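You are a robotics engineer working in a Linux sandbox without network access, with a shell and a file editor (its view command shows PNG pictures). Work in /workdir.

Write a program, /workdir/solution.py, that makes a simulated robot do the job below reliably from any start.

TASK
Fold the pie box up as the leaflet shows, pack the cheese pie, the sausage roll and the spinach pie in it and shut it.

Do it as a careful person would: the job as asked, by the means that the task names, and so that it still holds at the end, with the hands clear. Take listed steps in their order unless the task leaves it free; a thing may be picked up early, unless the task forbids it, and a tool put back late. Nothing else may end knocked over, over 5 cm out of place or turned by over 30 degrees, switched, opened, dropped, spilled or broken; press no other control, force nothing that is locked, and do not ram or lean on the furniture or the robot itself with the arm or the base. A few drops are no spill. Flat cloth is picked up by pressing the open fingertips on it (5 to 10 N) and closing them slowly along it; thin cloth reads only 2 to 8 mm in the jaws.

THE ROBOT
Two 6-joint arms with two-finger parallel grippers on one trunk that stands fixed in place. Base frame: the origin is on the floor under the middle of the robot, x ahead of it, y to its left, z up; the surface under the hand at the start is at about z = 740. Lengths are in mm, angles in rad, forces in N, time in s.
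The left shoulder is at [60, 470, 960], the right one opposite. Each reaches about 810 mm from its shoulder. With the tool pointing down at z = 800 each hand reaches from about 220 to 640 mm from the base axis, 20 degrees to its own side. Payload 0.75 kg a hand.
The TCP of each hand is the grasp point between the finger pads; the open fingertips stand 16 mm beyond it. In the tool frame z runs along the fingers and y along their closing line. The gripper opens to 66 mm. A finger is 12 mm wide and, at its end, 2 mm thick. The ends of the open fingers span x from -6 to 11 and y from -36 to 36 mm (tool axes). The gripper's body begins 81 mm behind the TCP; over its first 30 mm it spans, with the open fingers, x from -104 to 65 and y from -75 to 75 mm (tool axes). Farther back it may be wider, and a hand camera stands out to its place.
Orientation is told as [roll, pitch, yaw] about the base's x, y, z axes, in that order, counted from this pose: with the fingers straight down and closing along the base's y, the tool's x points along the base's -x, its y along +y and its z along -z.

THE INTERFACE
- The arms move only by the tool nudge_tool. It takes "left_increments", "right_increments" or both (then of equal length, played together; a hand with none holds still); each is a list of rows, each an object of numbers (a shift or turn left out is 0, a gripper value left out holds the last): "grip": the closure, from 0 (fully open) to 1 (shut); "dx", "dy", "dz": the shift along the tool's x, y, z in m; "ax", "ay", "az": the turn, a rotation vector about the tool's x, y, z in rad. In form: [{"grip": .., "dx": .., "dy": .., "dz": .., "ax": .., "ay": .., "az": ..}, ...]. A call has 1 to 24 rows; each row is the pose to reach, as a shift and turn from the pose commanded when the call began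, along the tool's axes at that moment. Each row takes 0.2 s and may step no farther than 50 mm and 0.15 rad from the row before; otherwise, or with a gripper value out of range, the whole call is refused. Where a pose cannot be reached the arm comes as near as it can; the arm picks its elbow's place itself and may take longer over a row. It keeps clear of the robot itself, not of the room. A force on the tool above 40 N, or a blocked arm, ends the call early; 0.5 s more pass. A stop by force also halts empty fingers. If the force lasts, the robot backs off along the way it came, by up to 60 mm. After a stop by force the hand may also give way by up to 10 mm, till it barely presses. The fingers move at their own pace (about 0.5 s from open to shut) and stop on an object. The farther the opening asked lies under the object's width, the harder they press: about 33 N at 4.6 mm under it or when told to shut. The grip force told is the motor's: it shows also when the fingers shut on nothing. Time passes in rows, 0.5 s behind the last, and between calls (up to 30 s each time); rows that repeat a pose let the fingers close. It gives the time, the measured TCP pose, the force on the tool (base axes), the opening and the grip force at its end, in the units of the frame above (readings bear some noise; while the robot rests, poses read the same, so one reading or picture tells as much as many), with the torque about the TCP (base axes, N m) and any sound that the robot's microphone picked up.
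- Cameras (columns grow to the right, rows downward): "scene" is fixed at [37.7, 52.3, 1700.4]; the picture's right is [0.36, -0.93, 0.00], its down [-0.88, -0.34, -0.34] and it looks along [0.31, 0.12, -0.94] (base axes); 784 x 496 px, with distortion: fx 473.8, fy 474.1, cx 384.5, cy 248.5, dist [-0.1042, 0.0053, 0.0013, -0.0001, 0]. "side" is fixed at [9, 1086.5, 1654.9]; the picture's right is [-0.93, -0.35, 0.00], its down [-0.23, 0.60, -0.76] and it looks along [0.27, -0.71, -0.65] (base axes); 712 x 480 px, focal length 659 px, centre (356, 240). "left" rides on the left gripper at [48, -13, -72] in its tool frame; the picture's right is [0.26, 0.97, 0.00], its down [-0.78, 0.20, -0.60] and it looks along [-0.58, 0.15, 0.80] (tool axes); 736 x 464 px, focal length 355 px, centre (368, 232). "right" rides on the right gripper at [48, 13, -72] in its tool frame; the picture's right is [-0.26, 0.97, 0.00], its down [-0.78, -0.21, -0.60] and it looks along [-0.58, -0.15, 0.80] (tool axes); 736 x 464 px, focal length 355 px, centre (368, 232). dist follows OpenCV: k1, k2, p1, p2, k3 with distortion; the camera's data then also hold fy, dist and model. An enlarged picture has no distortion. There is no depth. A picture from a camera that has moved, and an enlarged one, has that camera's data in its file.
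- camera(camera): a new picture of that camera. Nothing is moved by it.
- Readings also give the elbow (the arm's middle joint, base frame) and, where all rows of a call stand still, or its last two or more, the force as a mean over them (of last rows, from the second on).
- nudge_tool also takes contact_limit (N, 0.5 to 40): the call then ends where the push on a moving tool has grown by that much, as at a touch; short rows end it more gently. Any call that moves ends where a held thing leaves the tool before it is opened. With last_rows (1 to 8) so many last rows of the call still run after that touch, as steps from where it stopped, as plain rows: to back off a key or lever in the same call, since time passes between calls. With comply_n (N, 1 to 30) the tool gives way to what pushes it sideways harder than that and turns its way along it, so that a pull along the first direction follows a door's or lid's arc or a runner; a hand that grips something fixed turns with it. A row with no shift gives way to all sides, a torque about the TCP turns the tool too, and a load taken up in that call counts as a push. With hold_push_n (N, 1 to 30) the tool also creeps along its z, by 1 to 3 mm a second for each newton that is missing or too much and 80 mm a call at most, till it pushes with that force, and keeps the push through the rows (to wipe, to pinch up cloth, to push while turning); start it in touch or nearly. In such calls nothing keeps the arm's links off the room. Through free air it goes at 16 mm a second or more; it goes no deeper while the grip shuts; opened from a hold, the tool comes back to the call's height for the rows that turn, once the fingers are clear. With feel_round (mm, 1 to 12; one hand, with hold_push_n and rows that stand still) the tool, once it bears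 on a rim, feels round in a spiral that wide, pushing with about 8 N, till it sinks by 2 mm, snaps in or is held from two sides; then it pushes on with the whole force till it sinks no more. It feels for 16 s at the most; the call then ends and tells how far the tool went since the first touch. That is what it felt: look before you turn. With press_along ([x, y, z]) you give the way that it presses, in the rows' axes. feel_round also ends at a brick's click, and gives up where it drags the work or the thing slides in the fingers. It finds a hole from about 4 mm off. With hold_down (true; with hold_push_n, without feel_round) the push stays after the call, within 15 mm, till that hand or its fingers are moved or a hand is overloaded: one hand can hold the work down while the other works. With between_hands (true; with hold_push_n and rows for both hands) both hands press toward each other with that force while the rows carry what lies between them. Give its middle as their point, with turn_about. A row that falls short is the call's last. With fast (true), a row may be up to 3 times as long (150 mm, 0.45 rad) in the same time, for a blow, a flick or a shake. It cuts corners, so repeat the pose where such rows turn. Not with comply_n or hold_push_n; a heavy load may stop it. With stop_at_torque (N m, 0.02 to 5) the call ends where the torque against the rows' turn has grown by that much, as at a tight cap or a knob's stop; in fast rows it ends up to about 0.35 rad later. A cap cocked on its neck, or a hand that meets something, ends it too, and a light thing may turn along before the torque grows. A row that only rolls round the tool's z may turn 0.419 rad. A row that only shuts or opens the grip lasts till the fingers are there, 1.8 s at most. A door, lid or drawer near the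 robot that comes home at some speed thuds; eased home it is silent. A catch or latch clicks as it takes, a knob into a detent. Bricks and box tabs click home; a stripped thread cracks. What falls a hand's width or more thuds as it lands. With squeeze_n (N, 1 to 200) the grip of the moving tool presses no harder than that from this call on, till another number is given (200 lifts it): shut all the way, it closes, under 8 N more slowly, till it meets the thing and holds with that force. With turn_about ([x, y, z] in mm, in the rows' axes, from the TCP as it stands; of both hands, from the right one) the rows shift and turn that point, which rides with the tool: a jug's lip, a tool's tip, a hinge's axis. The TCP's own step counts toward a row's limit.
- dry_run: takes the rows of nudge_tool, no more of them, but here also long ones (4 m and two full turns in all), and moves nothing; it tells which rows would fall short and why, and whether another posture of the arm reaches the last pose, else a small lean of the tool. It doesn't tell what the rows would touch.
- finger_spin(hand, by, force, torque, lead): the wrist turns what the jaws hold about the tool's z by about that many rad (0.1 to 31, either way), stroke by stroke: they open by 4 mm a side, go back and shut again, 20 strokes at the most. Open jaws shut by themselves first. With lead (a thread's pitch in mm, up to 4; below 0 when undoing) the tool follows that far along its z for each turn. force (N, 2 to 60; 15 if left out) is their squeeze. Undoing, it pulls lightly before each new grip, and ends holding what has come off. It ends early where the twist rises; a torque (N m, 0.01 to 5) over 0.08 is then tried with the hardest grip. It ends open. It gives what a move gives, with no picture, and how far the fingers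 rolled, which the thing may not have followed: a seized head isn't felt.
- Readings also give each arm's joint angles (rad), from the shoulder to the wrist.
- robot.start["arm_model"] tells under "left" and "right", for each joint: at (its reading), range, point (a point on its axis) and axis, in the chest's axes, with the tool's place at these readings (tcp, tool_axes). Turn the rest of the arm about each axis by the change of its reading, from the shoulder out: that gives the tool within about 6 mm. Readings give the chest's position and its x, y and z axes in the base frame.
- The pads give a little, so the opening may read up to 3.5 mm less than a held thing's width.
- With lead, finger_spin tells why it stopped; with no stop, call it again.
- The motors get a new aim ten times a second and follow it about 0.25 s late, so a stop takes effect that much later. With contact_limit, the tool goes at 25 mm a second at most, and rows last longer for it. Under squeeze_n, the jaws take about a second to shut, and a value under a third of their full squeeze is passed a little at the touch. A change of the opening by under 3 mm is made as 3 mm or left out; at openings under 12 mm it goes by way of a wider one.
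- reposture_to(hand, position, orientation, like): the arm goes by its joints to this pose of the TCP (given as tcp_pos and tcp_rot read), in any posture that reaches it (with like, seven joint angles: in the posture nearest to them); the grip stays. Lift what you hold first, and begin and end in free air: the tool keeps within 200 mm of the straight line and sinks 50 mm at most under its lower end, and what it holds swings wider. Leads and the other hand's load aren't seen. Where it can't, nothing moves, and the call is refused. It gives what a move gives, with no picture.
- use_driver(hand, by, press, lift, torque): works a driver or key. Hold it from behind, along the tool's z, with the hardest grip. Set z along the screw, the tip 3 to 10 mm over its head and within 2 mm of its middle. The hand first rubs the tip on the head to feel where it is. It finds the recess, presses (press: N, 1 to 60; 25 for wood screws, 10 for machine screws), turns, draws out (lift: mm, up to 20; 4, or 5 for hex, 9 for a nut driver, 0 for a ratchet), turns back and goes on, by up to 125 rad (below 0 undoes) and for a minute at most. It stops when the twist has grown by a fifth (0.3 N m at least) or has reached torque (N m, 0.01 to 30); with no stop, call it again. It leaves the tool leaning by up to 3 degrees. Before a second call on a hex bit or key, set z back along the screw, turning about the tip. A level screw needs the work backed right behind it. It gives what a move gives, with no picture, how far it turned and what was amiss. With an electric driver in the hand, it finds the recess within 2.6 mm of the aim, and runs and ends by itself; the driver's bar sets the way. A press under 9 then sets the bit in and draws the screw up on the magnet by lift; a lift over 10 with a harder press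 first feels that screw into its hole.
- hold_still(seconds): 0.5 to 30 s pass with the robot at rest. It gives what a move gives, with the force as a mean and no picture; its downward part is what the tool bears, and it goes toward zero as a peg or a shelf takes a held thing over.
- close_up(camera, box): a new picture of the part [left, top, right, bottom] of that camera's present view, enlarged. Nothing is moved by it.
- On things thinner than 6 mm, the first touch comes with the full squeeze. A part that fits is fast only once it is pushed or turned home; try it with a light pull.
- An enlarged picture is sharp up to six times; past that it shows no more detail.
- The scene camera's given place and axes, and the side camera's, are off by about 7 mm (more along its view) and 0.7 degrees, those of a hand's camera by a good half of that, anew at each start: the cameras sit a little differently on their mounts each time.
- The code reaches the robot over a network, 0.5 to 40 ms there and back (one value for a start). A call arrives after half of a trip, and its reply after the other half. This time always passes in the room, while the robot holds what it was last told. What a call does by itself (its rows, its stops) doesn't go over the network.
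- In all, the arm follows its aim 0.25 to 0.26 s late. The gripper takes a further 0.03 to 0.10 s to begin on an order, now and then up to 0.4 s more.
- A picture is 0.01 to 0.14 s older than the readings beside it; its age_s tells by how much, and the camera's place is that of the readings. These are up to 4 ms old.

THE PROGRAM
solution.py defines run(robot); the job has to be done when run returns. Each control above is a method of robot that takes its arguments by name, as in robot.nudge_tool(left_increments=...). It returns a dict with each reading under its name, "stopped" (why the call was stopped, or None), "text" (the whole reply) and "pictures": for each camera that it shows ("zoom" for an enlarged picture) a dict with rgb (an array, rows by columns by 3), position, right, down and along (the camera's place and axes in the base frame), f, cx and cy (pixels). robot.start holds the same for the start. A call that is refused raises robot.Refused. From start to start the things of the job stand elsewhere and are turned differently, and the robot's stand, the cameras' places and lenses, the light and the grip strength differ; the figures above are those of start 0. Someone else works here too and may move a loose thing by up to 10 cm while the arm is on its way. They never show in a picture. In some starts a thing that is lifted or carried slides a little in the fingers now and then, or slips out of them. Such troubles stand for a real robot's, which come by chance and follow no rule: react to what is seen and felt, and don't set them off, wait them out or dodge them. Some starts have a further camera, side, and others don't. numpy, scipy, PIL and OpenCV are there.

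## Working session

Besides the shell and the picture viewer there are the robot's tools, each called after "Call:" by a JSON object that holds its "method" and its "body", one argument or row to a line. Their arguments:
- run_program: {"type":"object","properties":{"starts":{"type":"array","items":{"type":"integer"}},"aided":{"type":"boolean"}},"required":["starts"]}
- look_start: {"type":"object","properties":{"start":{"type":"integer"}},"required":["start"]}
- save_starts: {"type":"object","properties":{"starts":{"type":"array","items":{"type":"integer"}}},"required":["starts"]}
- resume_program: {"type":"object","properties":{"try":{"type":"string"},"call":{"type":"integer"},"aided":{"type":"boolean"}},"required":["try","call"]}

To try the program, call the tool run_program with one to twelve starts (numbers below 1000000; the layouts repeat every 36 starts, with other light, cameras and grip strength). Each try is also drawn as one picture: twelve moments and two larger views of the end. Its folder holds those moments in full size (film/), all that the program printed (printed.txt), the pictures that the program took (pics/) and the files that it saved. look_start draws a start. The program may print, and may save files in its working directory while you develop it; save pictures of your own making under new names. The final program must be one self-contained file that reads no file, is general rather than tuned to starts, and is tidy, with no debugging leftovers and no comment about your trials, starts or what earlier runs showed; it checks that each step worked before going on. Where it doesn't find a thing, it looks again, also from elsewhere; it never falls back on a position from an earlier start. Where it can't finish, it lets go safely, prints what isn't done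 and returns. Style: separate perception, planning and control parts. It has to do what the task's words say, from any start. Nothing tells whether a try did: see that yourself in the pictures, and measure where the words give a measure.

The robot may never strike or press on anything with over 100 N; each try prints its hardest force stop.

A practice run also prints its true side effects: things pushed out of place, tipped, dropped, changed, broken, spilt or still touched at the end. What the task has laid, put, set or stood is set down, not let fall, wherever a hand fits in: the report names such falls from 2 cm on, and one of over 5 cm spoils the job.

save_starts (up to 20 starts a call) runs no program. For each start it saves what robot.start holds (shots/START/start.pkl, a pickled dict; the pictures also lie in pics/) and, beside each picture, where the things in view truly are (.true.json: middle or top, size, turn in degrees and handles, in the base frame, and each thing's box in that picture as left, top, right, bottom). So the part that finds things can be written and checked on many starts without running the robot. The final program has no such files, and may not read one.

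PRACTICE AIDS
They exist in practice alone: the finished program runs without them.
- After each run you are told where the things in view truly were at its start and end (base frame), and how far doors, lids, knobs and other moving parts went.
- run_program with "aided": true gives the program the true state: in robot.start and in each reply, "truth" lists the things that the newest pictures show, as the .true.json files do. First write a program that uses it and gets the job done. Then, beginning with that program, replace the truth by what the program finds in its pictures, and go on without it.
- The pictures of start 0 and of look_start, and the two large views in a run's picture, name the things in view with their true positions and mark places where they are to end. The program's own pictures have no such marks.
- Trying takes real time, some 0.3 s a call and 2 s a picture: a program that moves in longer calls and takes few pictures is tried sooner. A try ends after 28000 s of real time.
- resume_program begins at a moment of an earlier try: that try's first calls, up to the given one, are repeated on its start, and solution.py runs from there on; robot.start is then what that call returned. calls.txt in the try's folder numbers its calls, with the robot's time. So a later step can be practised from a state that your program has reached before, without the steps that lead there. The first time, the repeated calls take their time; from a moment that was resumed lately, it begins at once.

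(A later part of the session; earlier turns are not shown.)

```bash
cd /workdir && ls -la . src dev runs | head -120
```

```text
.:
total 148
drwxr-xr-x  9 agent agent  4096 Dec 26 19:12 .
drwxr-xr-x 22 root  root   4096 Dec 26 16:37 ..
drwxr-xr-x  2 agent agent  4096 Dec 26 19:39 __pycache__
drwxr-xr-x  2 agent agent  4096 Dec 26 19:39 dev
-rwxr-xr-x  1 agent agent   194 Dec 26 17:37 lg
-rwxr-xr-x  1 agent agent   150 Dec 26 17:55 mk
-rw-r--r--  1 agent agent   883 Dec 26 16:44 parts.py
drwxr-xr-x  2 agent agent  4096 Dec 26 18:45 pics
-rw-r--r--  1 agent agent 29484 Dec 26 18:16 rec.pkl
drwxr-xr-x 50 agent agent  4096 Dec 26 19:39 runs
drwxr-xr-x 22 agent agent  4096 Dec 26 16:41 shots
-rw-r--r--  1 agent agent   452 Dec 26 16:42 show.py
-rw-r--r--  1 agent agent 51577 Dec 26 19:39 solution.py
drwxr-xr-x  2 agent agent  4096 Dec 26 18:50 src
drwxr-xr-x  3 agent agent  4096 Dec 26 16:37 start0
-rw-r--r--  1 agent agent   391 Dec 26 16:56 t.py

dev:
total 320
drwxr-xr-x 2 agent agent   4096 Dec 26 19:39 .
drwxr-xr-x 9 agent agent   4096 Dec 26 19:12 ..
-rw-r--r-- 1 agent agent 160453 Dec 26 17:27 cal1.pkl
-rw-r--r-- 1 agent agent   4117 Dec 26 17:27 cal1.py
-rw-r--r-- 1 agent agent   2608 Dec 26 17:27 cal2.py
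-rw-r--r-- 1 agent agent   1482 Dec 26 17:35 cal3.py
-rw-r--r-- 1 agent agent    853 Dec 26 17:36 cal_s1.py
-rw-r--r-- 1 agent agent   2533 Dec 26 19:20 dp.py
-rw-r--r-- 1 agent agent   1104 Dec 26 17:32 e1.py
-rw-r--r-- 1 agent agent    565 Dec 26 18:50 e10.py
-rw-r--r-- 1 agent agent    574 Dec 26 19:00 e11.py
-rw-r--r-- 1 agent agent    384 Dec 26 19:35 e12.py
-rw-r--r-- 1 agent agent    830 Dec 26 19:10 e13.py
-rw-r--r-- 1 agent agent    625 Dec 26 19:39 e14.py
-rw-r--r-- 1 agent agent    678 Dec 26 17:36 e2.py
-rw-r--r-- 1 agent agent   3016 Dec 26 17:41 e3.py
-rw-r--r-- 1 agent agent    564 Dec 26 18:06 e4.py
-rw-r--r-- 1 agent agent    801 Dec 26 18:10 e5.py
-rw-r--r-- 1 agent agent   1013 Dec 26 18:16 e6.py
-rw-r--r-- 1 agent agent    410 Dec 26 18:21 e7.py
-rw-r--r-- 1 agent agent    998 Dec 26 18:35 e8.py
-rw-r--r-- 1 agent agent    910 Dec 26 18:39 e9.py
-rw-r--r-- 1 agent agent   3229 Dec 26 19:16 fake.py
-rw-r--r-- 1 agent agent   1083 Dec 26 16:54 kin.py
-rw-r--r-- 1 agent agent   4347 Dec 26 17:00 lib0.py
-rw-r--r-- 1 agent agent   1011 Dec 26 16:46 mont.py
-rw-r--r-- 1 agent agent    179 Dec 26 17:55 off.py
-rw-r--r-- 1 agent agent    677 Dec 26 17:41 sil.py
-rw-r--r-- 1 agent agent   1619 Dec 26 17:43 stiff.py
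-rw-r--r-- 1 agent agent   1196 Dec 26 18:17 stiff2.py
-rw-r--r-- 1 agent agent    800 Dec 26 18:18 stiff3.py
-rw-r--r-- 1 agent agent   1437 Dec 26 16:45 vis.py
-rw-r--r-- 1 agent agent   9570 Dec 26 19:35 x0.py
-rw-r--r-- 1 agent agent  10570 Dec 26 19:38 x1.py
-rw-r--r-- 1 agent agent   3437 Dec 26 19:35 x2.py

runs:
total 200
drwxr-xr-x 50 agent agent 4096 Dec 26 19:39 .
drwxr-xr-x  9 agent agent 4096 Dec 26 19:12 ..
drwxr-xr-x  4 agent agent 4096 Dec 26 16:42 002_start1
drwxr-xr-x  4 agent agent 4096 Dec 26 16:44 003_start1
drwxr-xr-x  4 agent agent 4096 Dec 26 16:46 004_start1
drwxr-xr-x  4 agent agent 4096 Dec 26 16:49 005_start1
drwxr-xr-x  4 agent agent 4096 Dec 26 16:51 006_start1
drwxr-xr-x  4 agent agent 4096 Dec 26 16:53 007_start1
drwxr-xr-x  4 agent agent 4096 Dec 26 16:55 008_start1
drwxr-xr-x  4 agent agent 4096 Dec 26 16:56 009_start1
drwxr-xr-x  4 agent agent 4096 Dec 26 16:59 010_start1
drwxr-xr-x  4 agent agent 4096 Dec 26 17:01 011_start1
drwxr-xr-x  4 agent agent 4096 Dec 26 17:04 012_start1
drwxr-xr-x  4 agent agent 4096 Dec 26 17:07 013_start1
drwxr-xr-x  3 agent agent 4096 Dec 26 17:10 014_start1
drwxr-xr-x  4 agent agent 4096 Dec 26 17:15 015_start1
drwxr-xr-x  4 agent agent 4096 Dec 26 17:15 015_start10
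drwxr-xr-x  4 agent agent 4096 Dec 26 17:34 016_start1
drwxr-xr-x  4 agent agent 4096 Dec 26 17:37 017_start1
drwxr-xr-x  4 agent agent 4096 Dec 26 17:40 018_start1
drwxr-xr-x  4 agent agent 4096 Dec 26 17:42 019_start1
drwxr-xr-x  4 agent agent 4096 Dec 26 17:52 020_start1
drwxr-xr-x  4 agent agent 4096 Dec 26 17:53 021_start1
drwxr-xr-x  4 agent agent 4096 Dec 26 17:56 022_start1
drwxr-xr-x  4 agent agent 4096 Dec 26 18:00 023_start1
drwxr-xr-x  4 agent agent 4096 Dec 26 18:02 024_start1
drwxr-xr-x  4 agent agent 4096 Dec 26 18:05 025_start1
drwxr-xr-x  4 agent agent 4096 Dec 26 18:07 026_start1
drwxr-xr-x  4 agent agent 4096 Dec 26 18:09 027_start1
drwxr-xr-x  4 agent agent 4096 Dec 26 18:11 028_start1
drwxr-xr-x  4 agent agent 4096 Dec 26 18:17 029_start1
drwxr-xr-x  4 agent agent 4096 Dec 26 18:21 030_start1
drwxr-xr-x  4 agent agent 4096 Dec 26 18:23 031_start1
drwxr-xr-x  4 agent agent 4096 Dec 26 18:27 032_start1
drwxr-xr-x  4 agent agent 4096 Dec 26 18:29 033_start1
drwxr-xr-x  4 agent agent 4096 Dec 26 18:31 034_start1
drwxr-xr-x  4 agent agent 4096 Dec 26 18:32 035_start1
drwxr-xr-x  4 agent agent 4096 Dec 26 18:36 036_start1
drwxr-xr-x  4 agent agent 4096 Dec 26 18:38 037_start1
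drwxr-xr-x  4 agent agent 4096 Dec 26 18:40 038_start1
drwxr-xr-x  4 agent agent 4096 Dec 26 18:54 039_start1
drwxr-xr-x  4 agent agent 4096 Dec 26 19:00 040_start1
drwxr-xr-x  4 agent agent 4096 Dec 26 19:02 041_start1
drwxr-xr-x  4 agent agent 4096 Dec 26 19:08 042_start1
drwxr-xr-x  4 agent agent 4096 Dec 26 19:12 043_start1
drwxr-xr-x  4 agent agent 4096 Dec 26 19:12 043_start10
drwxr-xr-x  4 agent agent 4096 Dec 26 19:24 044_start1
drwxr-xr-x  4 agent agent 4096 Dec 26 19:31 045_start1
drwxr-xr-x  4 agent agent 4096 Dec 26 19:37 046_start1
drwxr-xr-x  4 agent agent 4096 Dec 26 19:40 047_start1

src:
total 44
drwxr-xr-x 2 agent agent 4096 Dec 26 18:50 .
drwxr-xr-x 9 agent agent 4096 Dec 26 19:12 ..
-rw-r--r-- 1 agent agent 4547 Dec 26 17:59 a_geo.py
-rw-r--r-- 1 agent agent 3994 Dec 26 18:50 b_box.py
-rw-r--r-- 1 agent agent 5502 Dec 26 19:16 c_arm.py
-rw-r--r-- 1 agent agent 5242 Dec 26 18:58 d_space.py
-rw-r--r-- 1 agent agent 7237 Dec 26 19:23 e_motion.py
```

```bash
cd /workdir && cat src/a_geo.py src/b_box.py src/c_arm.py
```

```text
from copy import copy
from functools import lru_cache

import cv2
import numpy as np
from scipy.ndimage import map_coordinates
from scipy.optimize import least_squares
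from scipy.sparse.csgraph import dijkstra
from scipy.spatial.transform import Rotation

rad, deg = np.radians, np.degrees

TABLE = 740.0
UP = np.array([0.0, 0.0, 1.0])
HANDS = ("left", "right")
FINGERS_DOWN = np.diag([-1.0, 1.0, -1.0])


def vec(*values):
    return np.array(values, float)


def norm(v):
    return float(np.linalg.norm(v))


def unit(v):
    return np.asarray(v, float) / norm(v)


def cross_matrix(v):
    return np.array([[0.0, -v[2], v[1]], [v[2], 0.0, -v[0]], [-v[1], v[0], 0.0]])


def turn(v):
    """The rotation matrix of a rotation vector."""
    return cv2.Rodrigues(np.asarray(v, float))[0]


def turn_vector(R):
    return Rotation.from_matrix(R).as_rotvec()


def nearest_rotation(M):
    U, _, V = np.linalg.svd(M)
    return U @ V


def wrap(angle):
    return (angle + np.pi) % (2 * np.pi) - np.pi


class Pose:
    """A rigid frame: rotation R and place p."""

    def __init__(self, p=(0, 0, 0), R=None):
        self.p = np.array(p, float)
        self.R = np.eye(3) if R is None else R

    def __call__(self, points):
        return np.asarray(points, float) @ self.R.T + self.p

    def __matmul__(self, other):
        return Pose(self(other.p), self.R @ other.R)

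    def __add__(self, shift):
        return Pose(self.p + shift, self.R)

    def inverse(self):
        return Pose(-self.R.T @ self.p, self.R.T)

    def toward(self, other, share):
        w = turn_vector(other.R @ self.R.T)
        return Pose(self.p + share * (other.p - self.p), turn(share * w) @ self.R)

    def gap(self, other):
        return norm(other.p - self.p), norm(turn_vector(other.R @ self.R.T))


def small_pose(x):
    return Pose(x[:3], turn(x[3:]))


def on_table(x, y, yaw):
    return Pose((x, y, TABLE), turn((0, 0, yaw)))



class Solid:
    """A convex solid: its bounding planes (outward normals and offsets) and points along its edges."""

    PLANES = 12

    def __init__(self, normals, offsets, points):
        index = np.minimum(np.arange(self.PLANES), len(offsets) - 1)
        lengths = np.linalg.norm(np.array(normals, float), axis=1)
        self.normals, self.offsets = (np.array(normals) / lengths[:, None])[index], (offsets / lengths)[index]
        self.points = np.array(points, float)

    def placed(self, pose):
        solid = copy(self)
        solid.normals = self.normals @ pose.R.T
        solid.offsets, solid.points = self.offsets + solid.normals @ pose.p, pose(self.points)
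        return solid


def frustum(lower, upper, spacing=20):
    """The solid between two level rectangles, each given as (x0, x1, y0, y1, z)."""
    slope = (np.array(upper[:4], float) - lower[:4]) / (upper[4] - lower[4])
    normals, offsets = [-UP, UP], [-lower[4], upper[4]]
    for i, (axis, sign) in enumerate(((0, -1), (0, 1), (1, -1), (1, 1))):
        normals.append(sign * (np.eye(3)[axis] - slope[i] * UP))
        offsets.append(sign * (lower[i] - slope[i] * lower[4]))
    ends = [np.array([(x0, y0, z), (x1, y0, z), (x1, y1, z), (x0, y1, z)], float) for x0, x1, y0, y1, z in (lower, upper)]
    edges = [(a, b) for end in ends for a, b in zip(end, np.roll(end, 1, 0))] + list(zip(*ends))
    points = [np.linspace(a, b, 2 + int(norm(b - a) / spacing)) for a, b in edges]
    return Solid(normals, offsets, np.unique(np.vstack(points), axis=0))


def block(x0, x1, y0, y1, z0, z1, spacing=20):
    return frustum((x0, x1, y0, y1, z0), (x0, x1, y0, y1, z1), spacing)


class Solids:
    """Named solids, stacked so that all their distances from others are found at once."""

    def __init__(self, solids):
        self.names = list(solids)
        self.normals = np.vstack([s.normals for s in solids.values()]).astype(np.float32)
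        self.offsets = np.concatenate([s.offsets for s in solids.values()]).astype(np.float32)
        self.points = np.vstack([s.points for s in solids.values()]).astype(np.float32)
        self.starts = np.cumsum([0] + [len(s.points) for s in solids.values()])[:-1]

    def reach(self, other):
        outside = (self.normals @ other.points.T - self.offsets[:, None]).reshape(len(self.names), Solid.PLANES, -1)
        return np.minimum.reduceat(outside.max(1), other.starts, axis=1)

    def gaps(self, other):
        """The distance of each solid here from each solid there, on the low side; below zero where they overlap."""
        return np.minimum(self.reach(other), other.reach(self).T)


class Panel:
    """One panel of the blank: its outline on the flat blank and the crease by which it hangs on its parent.

    On the blank, u runs along the box's long side to its right and v toward the lid.
    """

    def __init__(self, parent, outward, hinge, outline):
        self.parent, self.hinge = parent, hinge
        self.outward = vec(*outward, 0)
        self.axis = np.cross(self.outward, UP)
        self.pivot = self.outward * hinge + UP
        corners = np.array(outline, float)
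        if cv2.contourArea(corners.astype(np.float32), oriented=True) < 0:
            corners = corners[::-1]
        self.corners = np.c_[corners, np.ones(len(corners))]
        rim, normals = [], []
        for a, b in zip(self.corners, np.roll(self.corners, -1, 0)):
            count = max(1, round(norm(b - a) / 4))
            rim += [a + (b - a) * (i + 0.5) / count for i in range(count)]
            normals += [np.cross(unit(b - a), UP)] * count
        self.rim, self.normals = np.array(rim), np.array(normals)
        hull = cv2.approxPolyDP(cv2.convexHull(corners.astype(np.float32)), 2.0, True)[:, 0].astype(float)
        sides = [np.cross(unit(np.r_[b - a, 0]), UP) for a, b in zip(hull, np.roll(hull, -1, 0))]
        self.solid = Solid([UP, -UP] + sides, [2, 0] + [n[:2] @ a for n, a in zip(sides, hull)], self.rim[::2])

    def folded(self, angle):
        R = turn(self.axis * angle)
        return Pose(self.pivot - R @ self.pivot, R)


def mirrored(half):
    return half + [(-u, v) for u, v in half[::-1]]


def blank_panels():
    ear = [(88.5, 60.2), (139, 60.3), (143, 64.8), (143, 105), (118, 119), (88.5, 121)]
    wing = [(83, 124.3), (91.7, 125.8), (101.3, 130), (111.7, 137.6), (120, 146.3), (128, 156.3), (138.1, 172),
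            (138.1, 212.4), (83, 232)]
    notch = [(4, -112.3), (8.7, -116.2), (11, -122.7)]
    panels = {
        "floor": Panel(None, (0, 1), 0, mirrored([(90.7, -58.5), (90.7, 58.5)])),
        "front": Panel("floor", (0, -1), 58.5, mirrored(notch + [(88.5, -122.7), (88.5, -58.5)])),
        "back": Panel("floor", (0, 1), 58.5, mirrored([(88.5, 58.5), (88.5, 122.7)])),
        "lid": Panel("back", (0, 1), 122.7, mirrored([(83, 122.7), (83, 236.5)])),
        "tuck": Panel("lid", (0, 1), 236.5, mirrored([(78.6, 236.5), (78.6, 273), (76.4, 282.5), (71, 289.2),
                                                     (65, 293.3), (56.5, 294.8)])),
    }
    for name, s in SIDES.items():
        def add(part, parent, hinge, outline):
            panels[name + " " + part] = Panel(parent, (s, 0), hinge, [(s * u, v) for u, v in outline])

        add("front ear", "front", 88.5, [(u, -v) for u, v in ear])
        add("back ear", "back", 88.5, ear)
        add("outer", "floor", 90.7, [(90.7, -59.4), (154.8, -59.4), (154.8, 59.4), (90.7, 59.4)])
        add("top", name + " outer", 154.8, [(154.8, -56.3), (159.6, -56.3), (159.6, 56.3), (154.8, 56.3)])
        tab = [(222.3, 53.3), (222.3, 43), (224, 41), (224, 21), (222.3, 19)]
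        add("inner", name + " top", 159.6, [(159.6, 56.3)] + tab + [(u, -v) for u, v in tab[::-1]] + [(159.6, -56.3)])
        add("wing", "lid", 83, wing)
    return panels


SIDES = {"left": -1, "right": 1}
PANELS = blank_panels()


class Box:
    """The state of the box: where its floor lies and how far each crease is folded, in degrees."""

    def __init__(self, pose, angles=None):
        self.pose = pose
        self.angles = {**dict.fromkeys(PANELS, 0.0), **(angles or {})}

    @property
    def yaw(self):
        return np.arctan2(self.pose.R[1, 0], self.pose.R[0, 0])

    def but(self, angles):
        return Box(self.pose, {**self.angles, **angles})

    def frames(self):
        """For each panel, the pose that takes points of the flat blank to where they are now."""
        frames = {None: self.pose}
        for name, panel in PANELS.items():
            frames[name] = frames[panel.parent] @ panel.folded(rad(self.angles[name]))
        del frames[None]
        return frames

JOINTS = [0, 1, 3, 4, 5, 6]
WRIST = 200.0
TIP = vec(2, 0, 16)
COMPLIANCE = 0.001 / vec(76, 265, 227, 57, 100, 12)
SAG = vec(0, -2.2, -3.2, -0.6, -1, 0), vec(0, 32, 37.5, 90, 42, 103)
FRICTION = vec(3.3, 1.8, 6.8, 2.4, 2.9, 5), vec(0, 15.5, 0, 0, 0, 0)


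class Arm:
    """Kinematics of one arm. Joint angles are readings, poses are where the tool truly is."""

    def __init__(self, name, start):
        model = start["arm_model"][name]
        chest = Pose(start["chest position"], nearest_rotation(np.array(start["chest axes"]).T))
        self.name = name
        self.zero = np.array(model["at"])[JOINTS]
        self.limits = np.array(model["range"])[JOINTS]
        self.points = chest(np.array(model["point"])[JOINTS])
        self.axes = np.array([chest.R @ unit(a) for a in np.array(model["axis"])[JOINTS]])
        self.tool = chest @ Pose(model["tcp"], nearest_rotation(np.array(model["tool_axes"]).T))
        self.shoulder = self.points[1]
        self.side = np.sign(self.shoulder[1])
        self.offsets = np.zeros(6)
        self.stand = Pose()
        self.mount = Pose()
        self.q = self.zero.copy()
        self.home = self.posture(Pose((330, self.side * 450, 1030), FINGERS_DOWN))

    def gate(self, over):
        """The posture, high up, from which the wrist is turned over or back."""
        return np.r_[self.home[:3], -1.2 * self.side, -0.3 if over else 0.3, 0.6 * self.side]

    def chain(self, q):
        """The nominal tool pose with the joints' axes and points."""
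        R, t = np.eye(3), np.zeros(3)
        axes, points = np.empty((6, 3)), np.empty((6, 3))
        for i in range(6):
            axes[i], points[i] = R @ self.axes[i], R @ self.points[i] + t
            R = R @ turn(self.axes[i] * (q[i] - self.zero[i]))
            t = points[i] - R @ self.points[i]
        return Pose(t, R) @ self.tool, axes, points

    def nominal(self, q):
        return self.chain(q)[0]

    def pose(self, q=None):
        return self.stand @ self.nominal((self.q if q is None else q) + self.offsets)

    def refined(self, q, place):
        """The coarse joint readings made to agree with the finer reading of the tool's place."""
        pose, axes, points = self.chain(q)
        J = np.cross(axes, pose.p - points).T
        return q + J.T @ np.linalg.solve(J @ J.T + 3000 * np.eye(3), place - pose.p)

    def loaded(self, q, force, tip=TIP):
        """The posture to aim at so that the tip, held back at q, pushes with that force."""
        pose, axes, points = self.chain(q)
        return q + COMPLIANCE * (np.cross(axes, pose(tip) - points) @ force)

    def lag(self, q, way):
        """How far the joints come to rest from their command, by weight and by friction against the way they went."""
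        pose, axes, points = self.chain(q)
        lever = np.zeros(6)
        for place, weight, joints in ((points[2], 0.3, 2), (points[4], 0.3, 3), (pose((-15, 0, -110)), 1.0, 6)):
            lever[:joints] -= weight * np.cross(axes, place - points)[:joints, 2] / 1000
        return (SAG[0] + SAG[1] * lever - way * (FRICTION[0] + FRICTION[1] * np.abs(lever))) / 1000

    def comfort(self, q):
        """The joints' limits, less stretched postures and those near which the wrist would turn over."""
        low, high = self.limits.T + vec(0.06, -0.06)[:, None]
        low[2] = 0.55
        if q[4] > 0:
            low[3], high[3], low[4] = -2.3, 2.3, 0.25
        else:
            high[4] = -0.25
        return low, high

    def solve(self, pose, seed, tip=TIP, slack=0.01):
        """Joint readings that bring the tip to its place in the pose, or None.

        Joint limits and stretched or singular postures are kept off; for that the tool may turn by slack.
        """
        goal = self.stand.inverse() @ pose
        low, high = self.comfort(seed) + self.offsets
        place, q = goal(tip), np.clip(seed + self.offsets, low, high)
        for _ in range(40):
            now, axes, points = self.chain(q)
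            error = np.r_[place - now(tip), 20 * turn_vector(goal.R @ now.R.T)]
            J = np.vstack([np.cross(axes, now(tip) - points).T, 20 * axes.T])
            free = np.ones(6, bool)
            for _ in range(3):
                step = np.linalg.solve((J * free).T @ (J * free) + 0.3 * np.eye(6), (J * free).T @ error)
                free &= ~((q <= low) & (step < 0) | (q >= high) & (step > 0))
            if np.abs(step).max() < 2e-4:
                break
            q = np.clip(q + step * min(1.0, 0.4 / np.abs(step).max()), low, high)
        return q - self.offsets if norm(error[:3]) < 1.5 and norm(error[3:]) < 20 * slack else None

    def posture(self, pose, tip=TIP, slack=0.01, over=False):
        """The same without a posture to start from; with over, the wrist is turned over."""
        wrist = pose.p - WRIST * pose.R[:, 2] - self.shoulder
        if norm(wrist) > 600 + 200 * slack:
            return None
        q = vec(np.arctan2(wrist[1], wrist[0]) * self.axes[0, 2], 0.3, 1.5, 0, 1.2, 0)
        if over:
            q[3:5] = -2.2 * self.side, -1.2
        now = self.nominal(q)
        tilted = turn(np.cross(now.R[:, 2], pose.R[:, 2])) @ now.R
        roll = turn_vector(tilted.T @ pose.R)[2] * np.sign(self.axes[5] @ self.tool.R[:, 2])
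        for guess in [roll] + [roll - np.sign(roll) * 2 * np.pi] * int(abs(roll) > 2):
            q[5] = guess
            found = self.solve(pose, q, tip, slack)
            if found is not None:
                return found
        return None
```

```bash
cd /workdir && cat src/d_space.py src/e_motion.py
```

```text
OPEN = 66.0
OTHER = {"left": "right", "right": "left"}
ROOM = {"table": block(170, 900, -900, 900, 700, TABLE, 3000), "deck": block(-400, 184, -800, 800, 760, 838, 25)}
FOREARM = block(-32, 32, -32, 32, -20, 320, 40)


@lru_cache(None)
def gripper_parts(width):
    """The parts of the gripper in its tool frame."""
    parts = {}
    for name, s in (("plus", 1), ("minus", -1)):
        def cut(x0, x1, y0, y1, back):
            return (x0, x1, *sorted((s * (width / 2 + y0), s * (width / 2 + y1))), TIP[2] - back)

        parts[name + " finger"] = frustum(cut(-24, 21, 4.5, 28, 53), cut(-4.5, 8.5, 0, 2, 0), 12)
        parts[name + " knuckle"] = frustum(cut(-36, 27, 0, 32, 92), cut(-24, 21, 0, 28, 53))
    for name, (x0, x1, y, near, far) in {"rail": (-40, 26, 75, 92, 118), "camera": (26, 62, 25, 84, 112),
                                         "housing": (-117, -30, 23, 108, 158), "wrist": (-32, 32, 32, 118, 230)}.items():
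        parts[name] = block(x0, x1, -y, y, TIP[2] - far, TIP[2] - near, 25)
    return parts


def arm_parts(arm, q, width):
    pose = arm.pose(q)
    parts = {name: part.placed(pose) for name, part in gripper_parts(round(width)).items()}
    joints = arm.chain(q)[2]
    wrist = pose.p - WRIST * pose.R[:, 2]
    z = unit(joints[3] - wrist)
    x = unit(np.cross(z, UP))
    parts["forearm"] = FOREARM.placed(Pose(wrist, np.stack([x, np.cross(z, x), z], 1)))
    return parts


def tool_pose(point, lean, tilt, spin, tip=TIP):
    """The pose that puts a fingertip at the point, the tool's top tilted toward the azimuth lean (all in degrees).

    With no spin, the finger on the tool's +y side is the lower one.
    """
    outward = vec(np.cos(rad(lean)), np.sin(rad(lean)), 0)
    z = -outward * np.sin(rad(tilt)) - UP * np.cos(rad(tilt))
    y = outward * np.cos(rad(tilt)) - UP * np.sin(rad(tilt))
    R = np.stack([np.cross(y, z), y, z], 1) @ turn((0, 0, rad(spin)))
    return Pose(point - R @ tip, R)


class Space:
    """What stands around one arm, to tell how clear of it a posture is."""

    def __init__(self, arm, things, box=None):
        self.arm = arm
        solids = {**ROOM, **things}
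        for name, frame in (box.frames() if box else {}).items():
            if frame(PANELS[name].corners)[:, 2].max() > TABLE + 5:
                solids[name] = PANELS[name].solid.placed(frame)
        self.solids = Solids(solids)

    def nearest(self, q, width, touch=()):
        """The least gap with its part and thing. The fingers may meet what is named in touch."""
        parts = Solids(arm_parts(self.arm, q, width))
        gaps = parts.gaps(self.solids)
        for j, name in enumerate(self.solids.names):
            if name in touch:
                gaps[[part.endswith("finger") for part in parts.names], j] = 99
            elif name.startswith("other"):
                gaps[:, j] -= 10
        i, j = np.unravel_index(gaps.argmin(), gaps.shape)
        return float(gaps[i, j]), parts.names[i], self.solids.names[j]

    def gap(self, q, width, touch=()):
        return self.nearest(q, width, touch)[0]

    def stride(self, a, b):
        """Roughly how far any part of the hand goes from one posture to the other."""
        return norm((b - a) * (550, 550, 400, 170, 230, 120))

    def route(self, start, goal, width, margin=25):
        """Postures to swing through from start to goal, or None."""
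        arm = self.arm
        ends = [(q, arm.pose(q).p, min(self.gap(q, width) - 2, margin)) for q in (start, goal)]
        nodes = [start, goal, arm.home if start[4] > 0 else arm.gate(True)]
        for q in (start, goal):
            pose = arm.pose(q)
            back, inward = -pose.R[:, 2], unit((arm.shoulder - pose.p) * (1, 1, 0))
            for shift in (50 * back, 110 * back, 60 * UP, 130 * UP, 200 * UP + 50 * inward, 290 * UP + 110 * inward,
                          110 * back + 110 * UP, 200 * back + 30 * UP, 130 * UP + 150 * arm.side * vec(0, 1, 0)):
                found = arm.solve(pose + shift, q, slack=0.5)
                if found is not None and self.gap(found, width) > min(margin, ends[0][2] + 10, ends[1][2] + 10):
                    nodes.append(found)

        def clear(a, b):
            count = 1 + int(self.stride(a, b) / 18)
            for i in sorted(range(1, count), key=lambda i: -(i & -i)):
                q = a + (b - a) * i / count
                need = min([margin] + [gap + 0.15 * self.stride(q, end) for end, _, gap in ends])
                if self.gap(q, width) < need:
                    return False
            return True

        cost = np.array([[self.stride(a, b) + 60 for b in nodes] for a in nodes])
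        checked = set()
        while True:
            lengths, before = dijkstra(cost, indices=0, return_predecessors=True)
            if not np.isfinite(lengths[1]):
                return None
            path = [1]
            while path[0] != 0:
                path.insert(0, before[path[0]])
            for i, j in zip(path, path[1:]):
                if (i, j) not in checked and not clear(nodes[i], nodes[j]):
                    cost[i, j] = cost[j, i] = 0
                    break
                checked.add((i, j))
            else:
                return [nodes[i] for i in path[1:]]


class Trouble(Exception):
    """A step that did not go as planned."""


STIFFNESS = 2.0


class Motion:
    """Moves the arms along paths of true tool poses, making up for the joints' sag and friction."""

    def __init__(self, robot):
        self.robot = robot
        self.arms = {h: Arm(h, robot.start) for h in HANDS}
        self.read(robot.start)
        self.aim, self.goal, self.way, self.sure = {}, {}, {}, {}
        for hand in HANDS:
            self.forget(hand)
            self.sure[hand] = False

    def read(self, reply):
        self.reply = reply
        for hand, arm in self.arms.items():
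            arm.q = arm.refined(np.array(reply[hand + "_joint angles"])[JOINTS], reply[hand + "_tcp_pos"])
        return reply

    def forget(self, hand):
        """Takes the arm's command to be where the arm is."""
        arm = self.arms[hand]
        self.aim[hand], self.goal[hand], self.way[hand] = arm.nominal(arm.q), arm.q.copy(), np.zeros(6)
        self.sure[hand] = False

    def pose(self, hand):
        return self.arms[hand].pose()

    def meant(self, hand):
        """The pose that the hand was last sent to."""
        return self.arms[hand].pose(self.goal[hand])

    def force(self, hand):
        return np.array(self.reply[hand + "_contact_force"], float)

    def width(self, hand):
        return self.reply[hand + "_width"]

    def postures(self, hand, poses, tip=TIP, slack=0.06):
        arm, result = self.arms[hand], [self.goal[hand]]
        for pose in poses:
            q = arm.solve(pose, result[-1], tip, slack)
            if q is None:
                raise Trouble("the %s hand cannot reach %s" % (hand, np.round(pose.p)))
            result.append(q)
        return result[1:]

    def command(self, hand, q):
        """The pose to command so that the arm goes on to the posture."""
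        arm = self.arms[hand]
        self.way[hand] = np.clip(self.way[hand] + (q - self.goal[hand]) / 0.004, -1, 1)
        self.goal[hand] = q
        low, high = arm.limits.T
        return arm.nominal(np.clip(q - arm.lag(q, self.way[hand]), low + 0.005, high - 0.005))

    def play(self, rows, grip=None, press=None, **options):
        """Plays rows of joint postures, {hand: [q]}; tells why the call was stopped, if it was."""
        count = max(len(r) for r in rows.values())
        for first in range(0, count, 24):
            request, played = {}, {}
            for hand, postures in rows.items():
                played[hand] = [(self.goal[hand], self.aim[hand])]
                for i in range(first, min(first + 24, count)):
                    q = postures[min(i, len(postures) - 1)]
                    played[hand].append((q, self.within_step(played[hand][-1][1], self.command(hand, q))))
                closures = np.broadcast_to((grip or {}).get(hand), count)[first:]
                request[hand + "_increments"] = [self.row(hand, pose, closure)
                                                 for (_, pose), closure in zip(played[hand][1:], closures)]
                if press is not None:
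                    options["press_along"] = (self.aim[hand].R.T @ press).tolist()
            reply = self.read(self.robot.nudge_tool(**request, **options))
            self.follow(played, press, options.get("hold_push_n", 0))
            if reply["stopped"]:
                return reply["stopped"]
        return None

    def follow(self, played, press, push):
        """Works out where the last call has left the commands."""
        stop = self.reply["stopped"] or ""
        on_line = "lies on the row's line" in stop
        for hand, arm in self.arms.items():
            if "force" in stop and not on_line or hand + " hand out of reach" in self.reply["text"]:
                self.forget(hand)
            elif hand in played:
                now = arm.nominal(arm.q)
                self.aim[hand] = played[hand][-1][1]
                if stop:
                    marks = [pose for _, pose in played[hand]]
                    between = [a.toward(b, s) for a, b in zip(marks, marks[1:]) for s in np.linspace(0, 1, 9)]
                    self.aim[hand] = min(between, key=lambda pose: norm(pose.p - now.p))
                    self.goal[hand], self.sure[hand] = arm.q.copy(), False
                if press is not None:
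                    crept = press * ((now.p - arm.nominal(self.goal[hand]).p) @ press)
                    self.aim[hand] += crept + press * push / STIFFNESS
                    q = arm.solve(self.meant(hand) + crept, self.goal[hand], slack=0.3)
                    self.goal[hand], self.sure[hand] = arm.q.copy() if q is None else q, False

    @staticmethod
    def within_step(start, pose):
        shift, angle = start.gap(pose)
        return start.toward(pose, min(1.0, 49 / max(shift, 1e-9), 0.147 / max(angle, 1e-9)))

    def row(self, hand, pose, grip):
        step = self.aim[hand].inverse() @ pose
        values = np.r_[step.p / 1000, turn_vector(step.R)]
        row = {key: float(v) for key, v in zip(("dx", "dy", "dz", "ax", "ay", "az"), values)}
        if grip is not None:
            row["grip"] = float(grip)
        return row

    def regain(self, hand):
        """In free air: sets the command anew in absolute terms, once it is no longer known exactly."""
        if not self.sure[hand]:
            self.reposture(hand, self.goal[hand])

    def reposture(self, hand, q):
        pose = self.command(hand, q)
        angles = Rotation.from_matrix(pose.R @ FINGERS_DOWN).as_euler("xyz")
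        self.read(self.robot.reposture_to(hand=hand, position=pose.p.tolist(), orientation=angles.tolist(),
                                          like=np.insert(q, 2, 0).tolist()))
        self.aim[hand], self.sure[hand] = pose, True

    def line(self, hand, *poses, step=30.0, rest=0, tip=TIP):
        """Postures along straight lines from the present goal through the poses."""
        path, start = [], self.meant(hand)
        for pose in poses:
            shift, angle = start.gap(pose)
            count = max(1, int(np.ceil(max(shift / step, angle / 0.12))))
            path += [start.toward(pose, (i + 1) / count) for i in range(count)]
            start = pose
        return self.postures(hand, path + [start] * rest, tip)

    def swing(self, hand, *goals):
        """Postures along straight lines in joint space."""
        arm, path = self.arms[hand], []
        start = self.goal[hand]
        for goal in goals:
            marks = [arm.nominal(start + (goal - start) * s) for s in np.linspace(0, 1, 13)]
            gaps = np.array([a.gap(b) for a, b in zip(marks, marks[1:])])
            effort = np.r_[0, np.cumsum(np.maximum(gaps[:, 0] / 38, gaps[:, 1] / 0.125) + 1e-6)]
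            count = int(np.ceil(effort[-1]))
            shares = np.interp(np.linspace(0, effort[-1], count + 1)[1:], effort, np.linspace(0, 1, 13))
            path += [start + (goal - start) * s for s in shares]
            start = goal
        return path

    def move(self, hand, *poses, step=30.0, rest=0, grip=None, **options):
        return self.play({hand: self.line(hand, *poses, step=step, rest=rest)}, {hand: grip}, **options)

    def wait(self, seconds):
        self.read(self.robot.hold_still(seconds=seconds))
```

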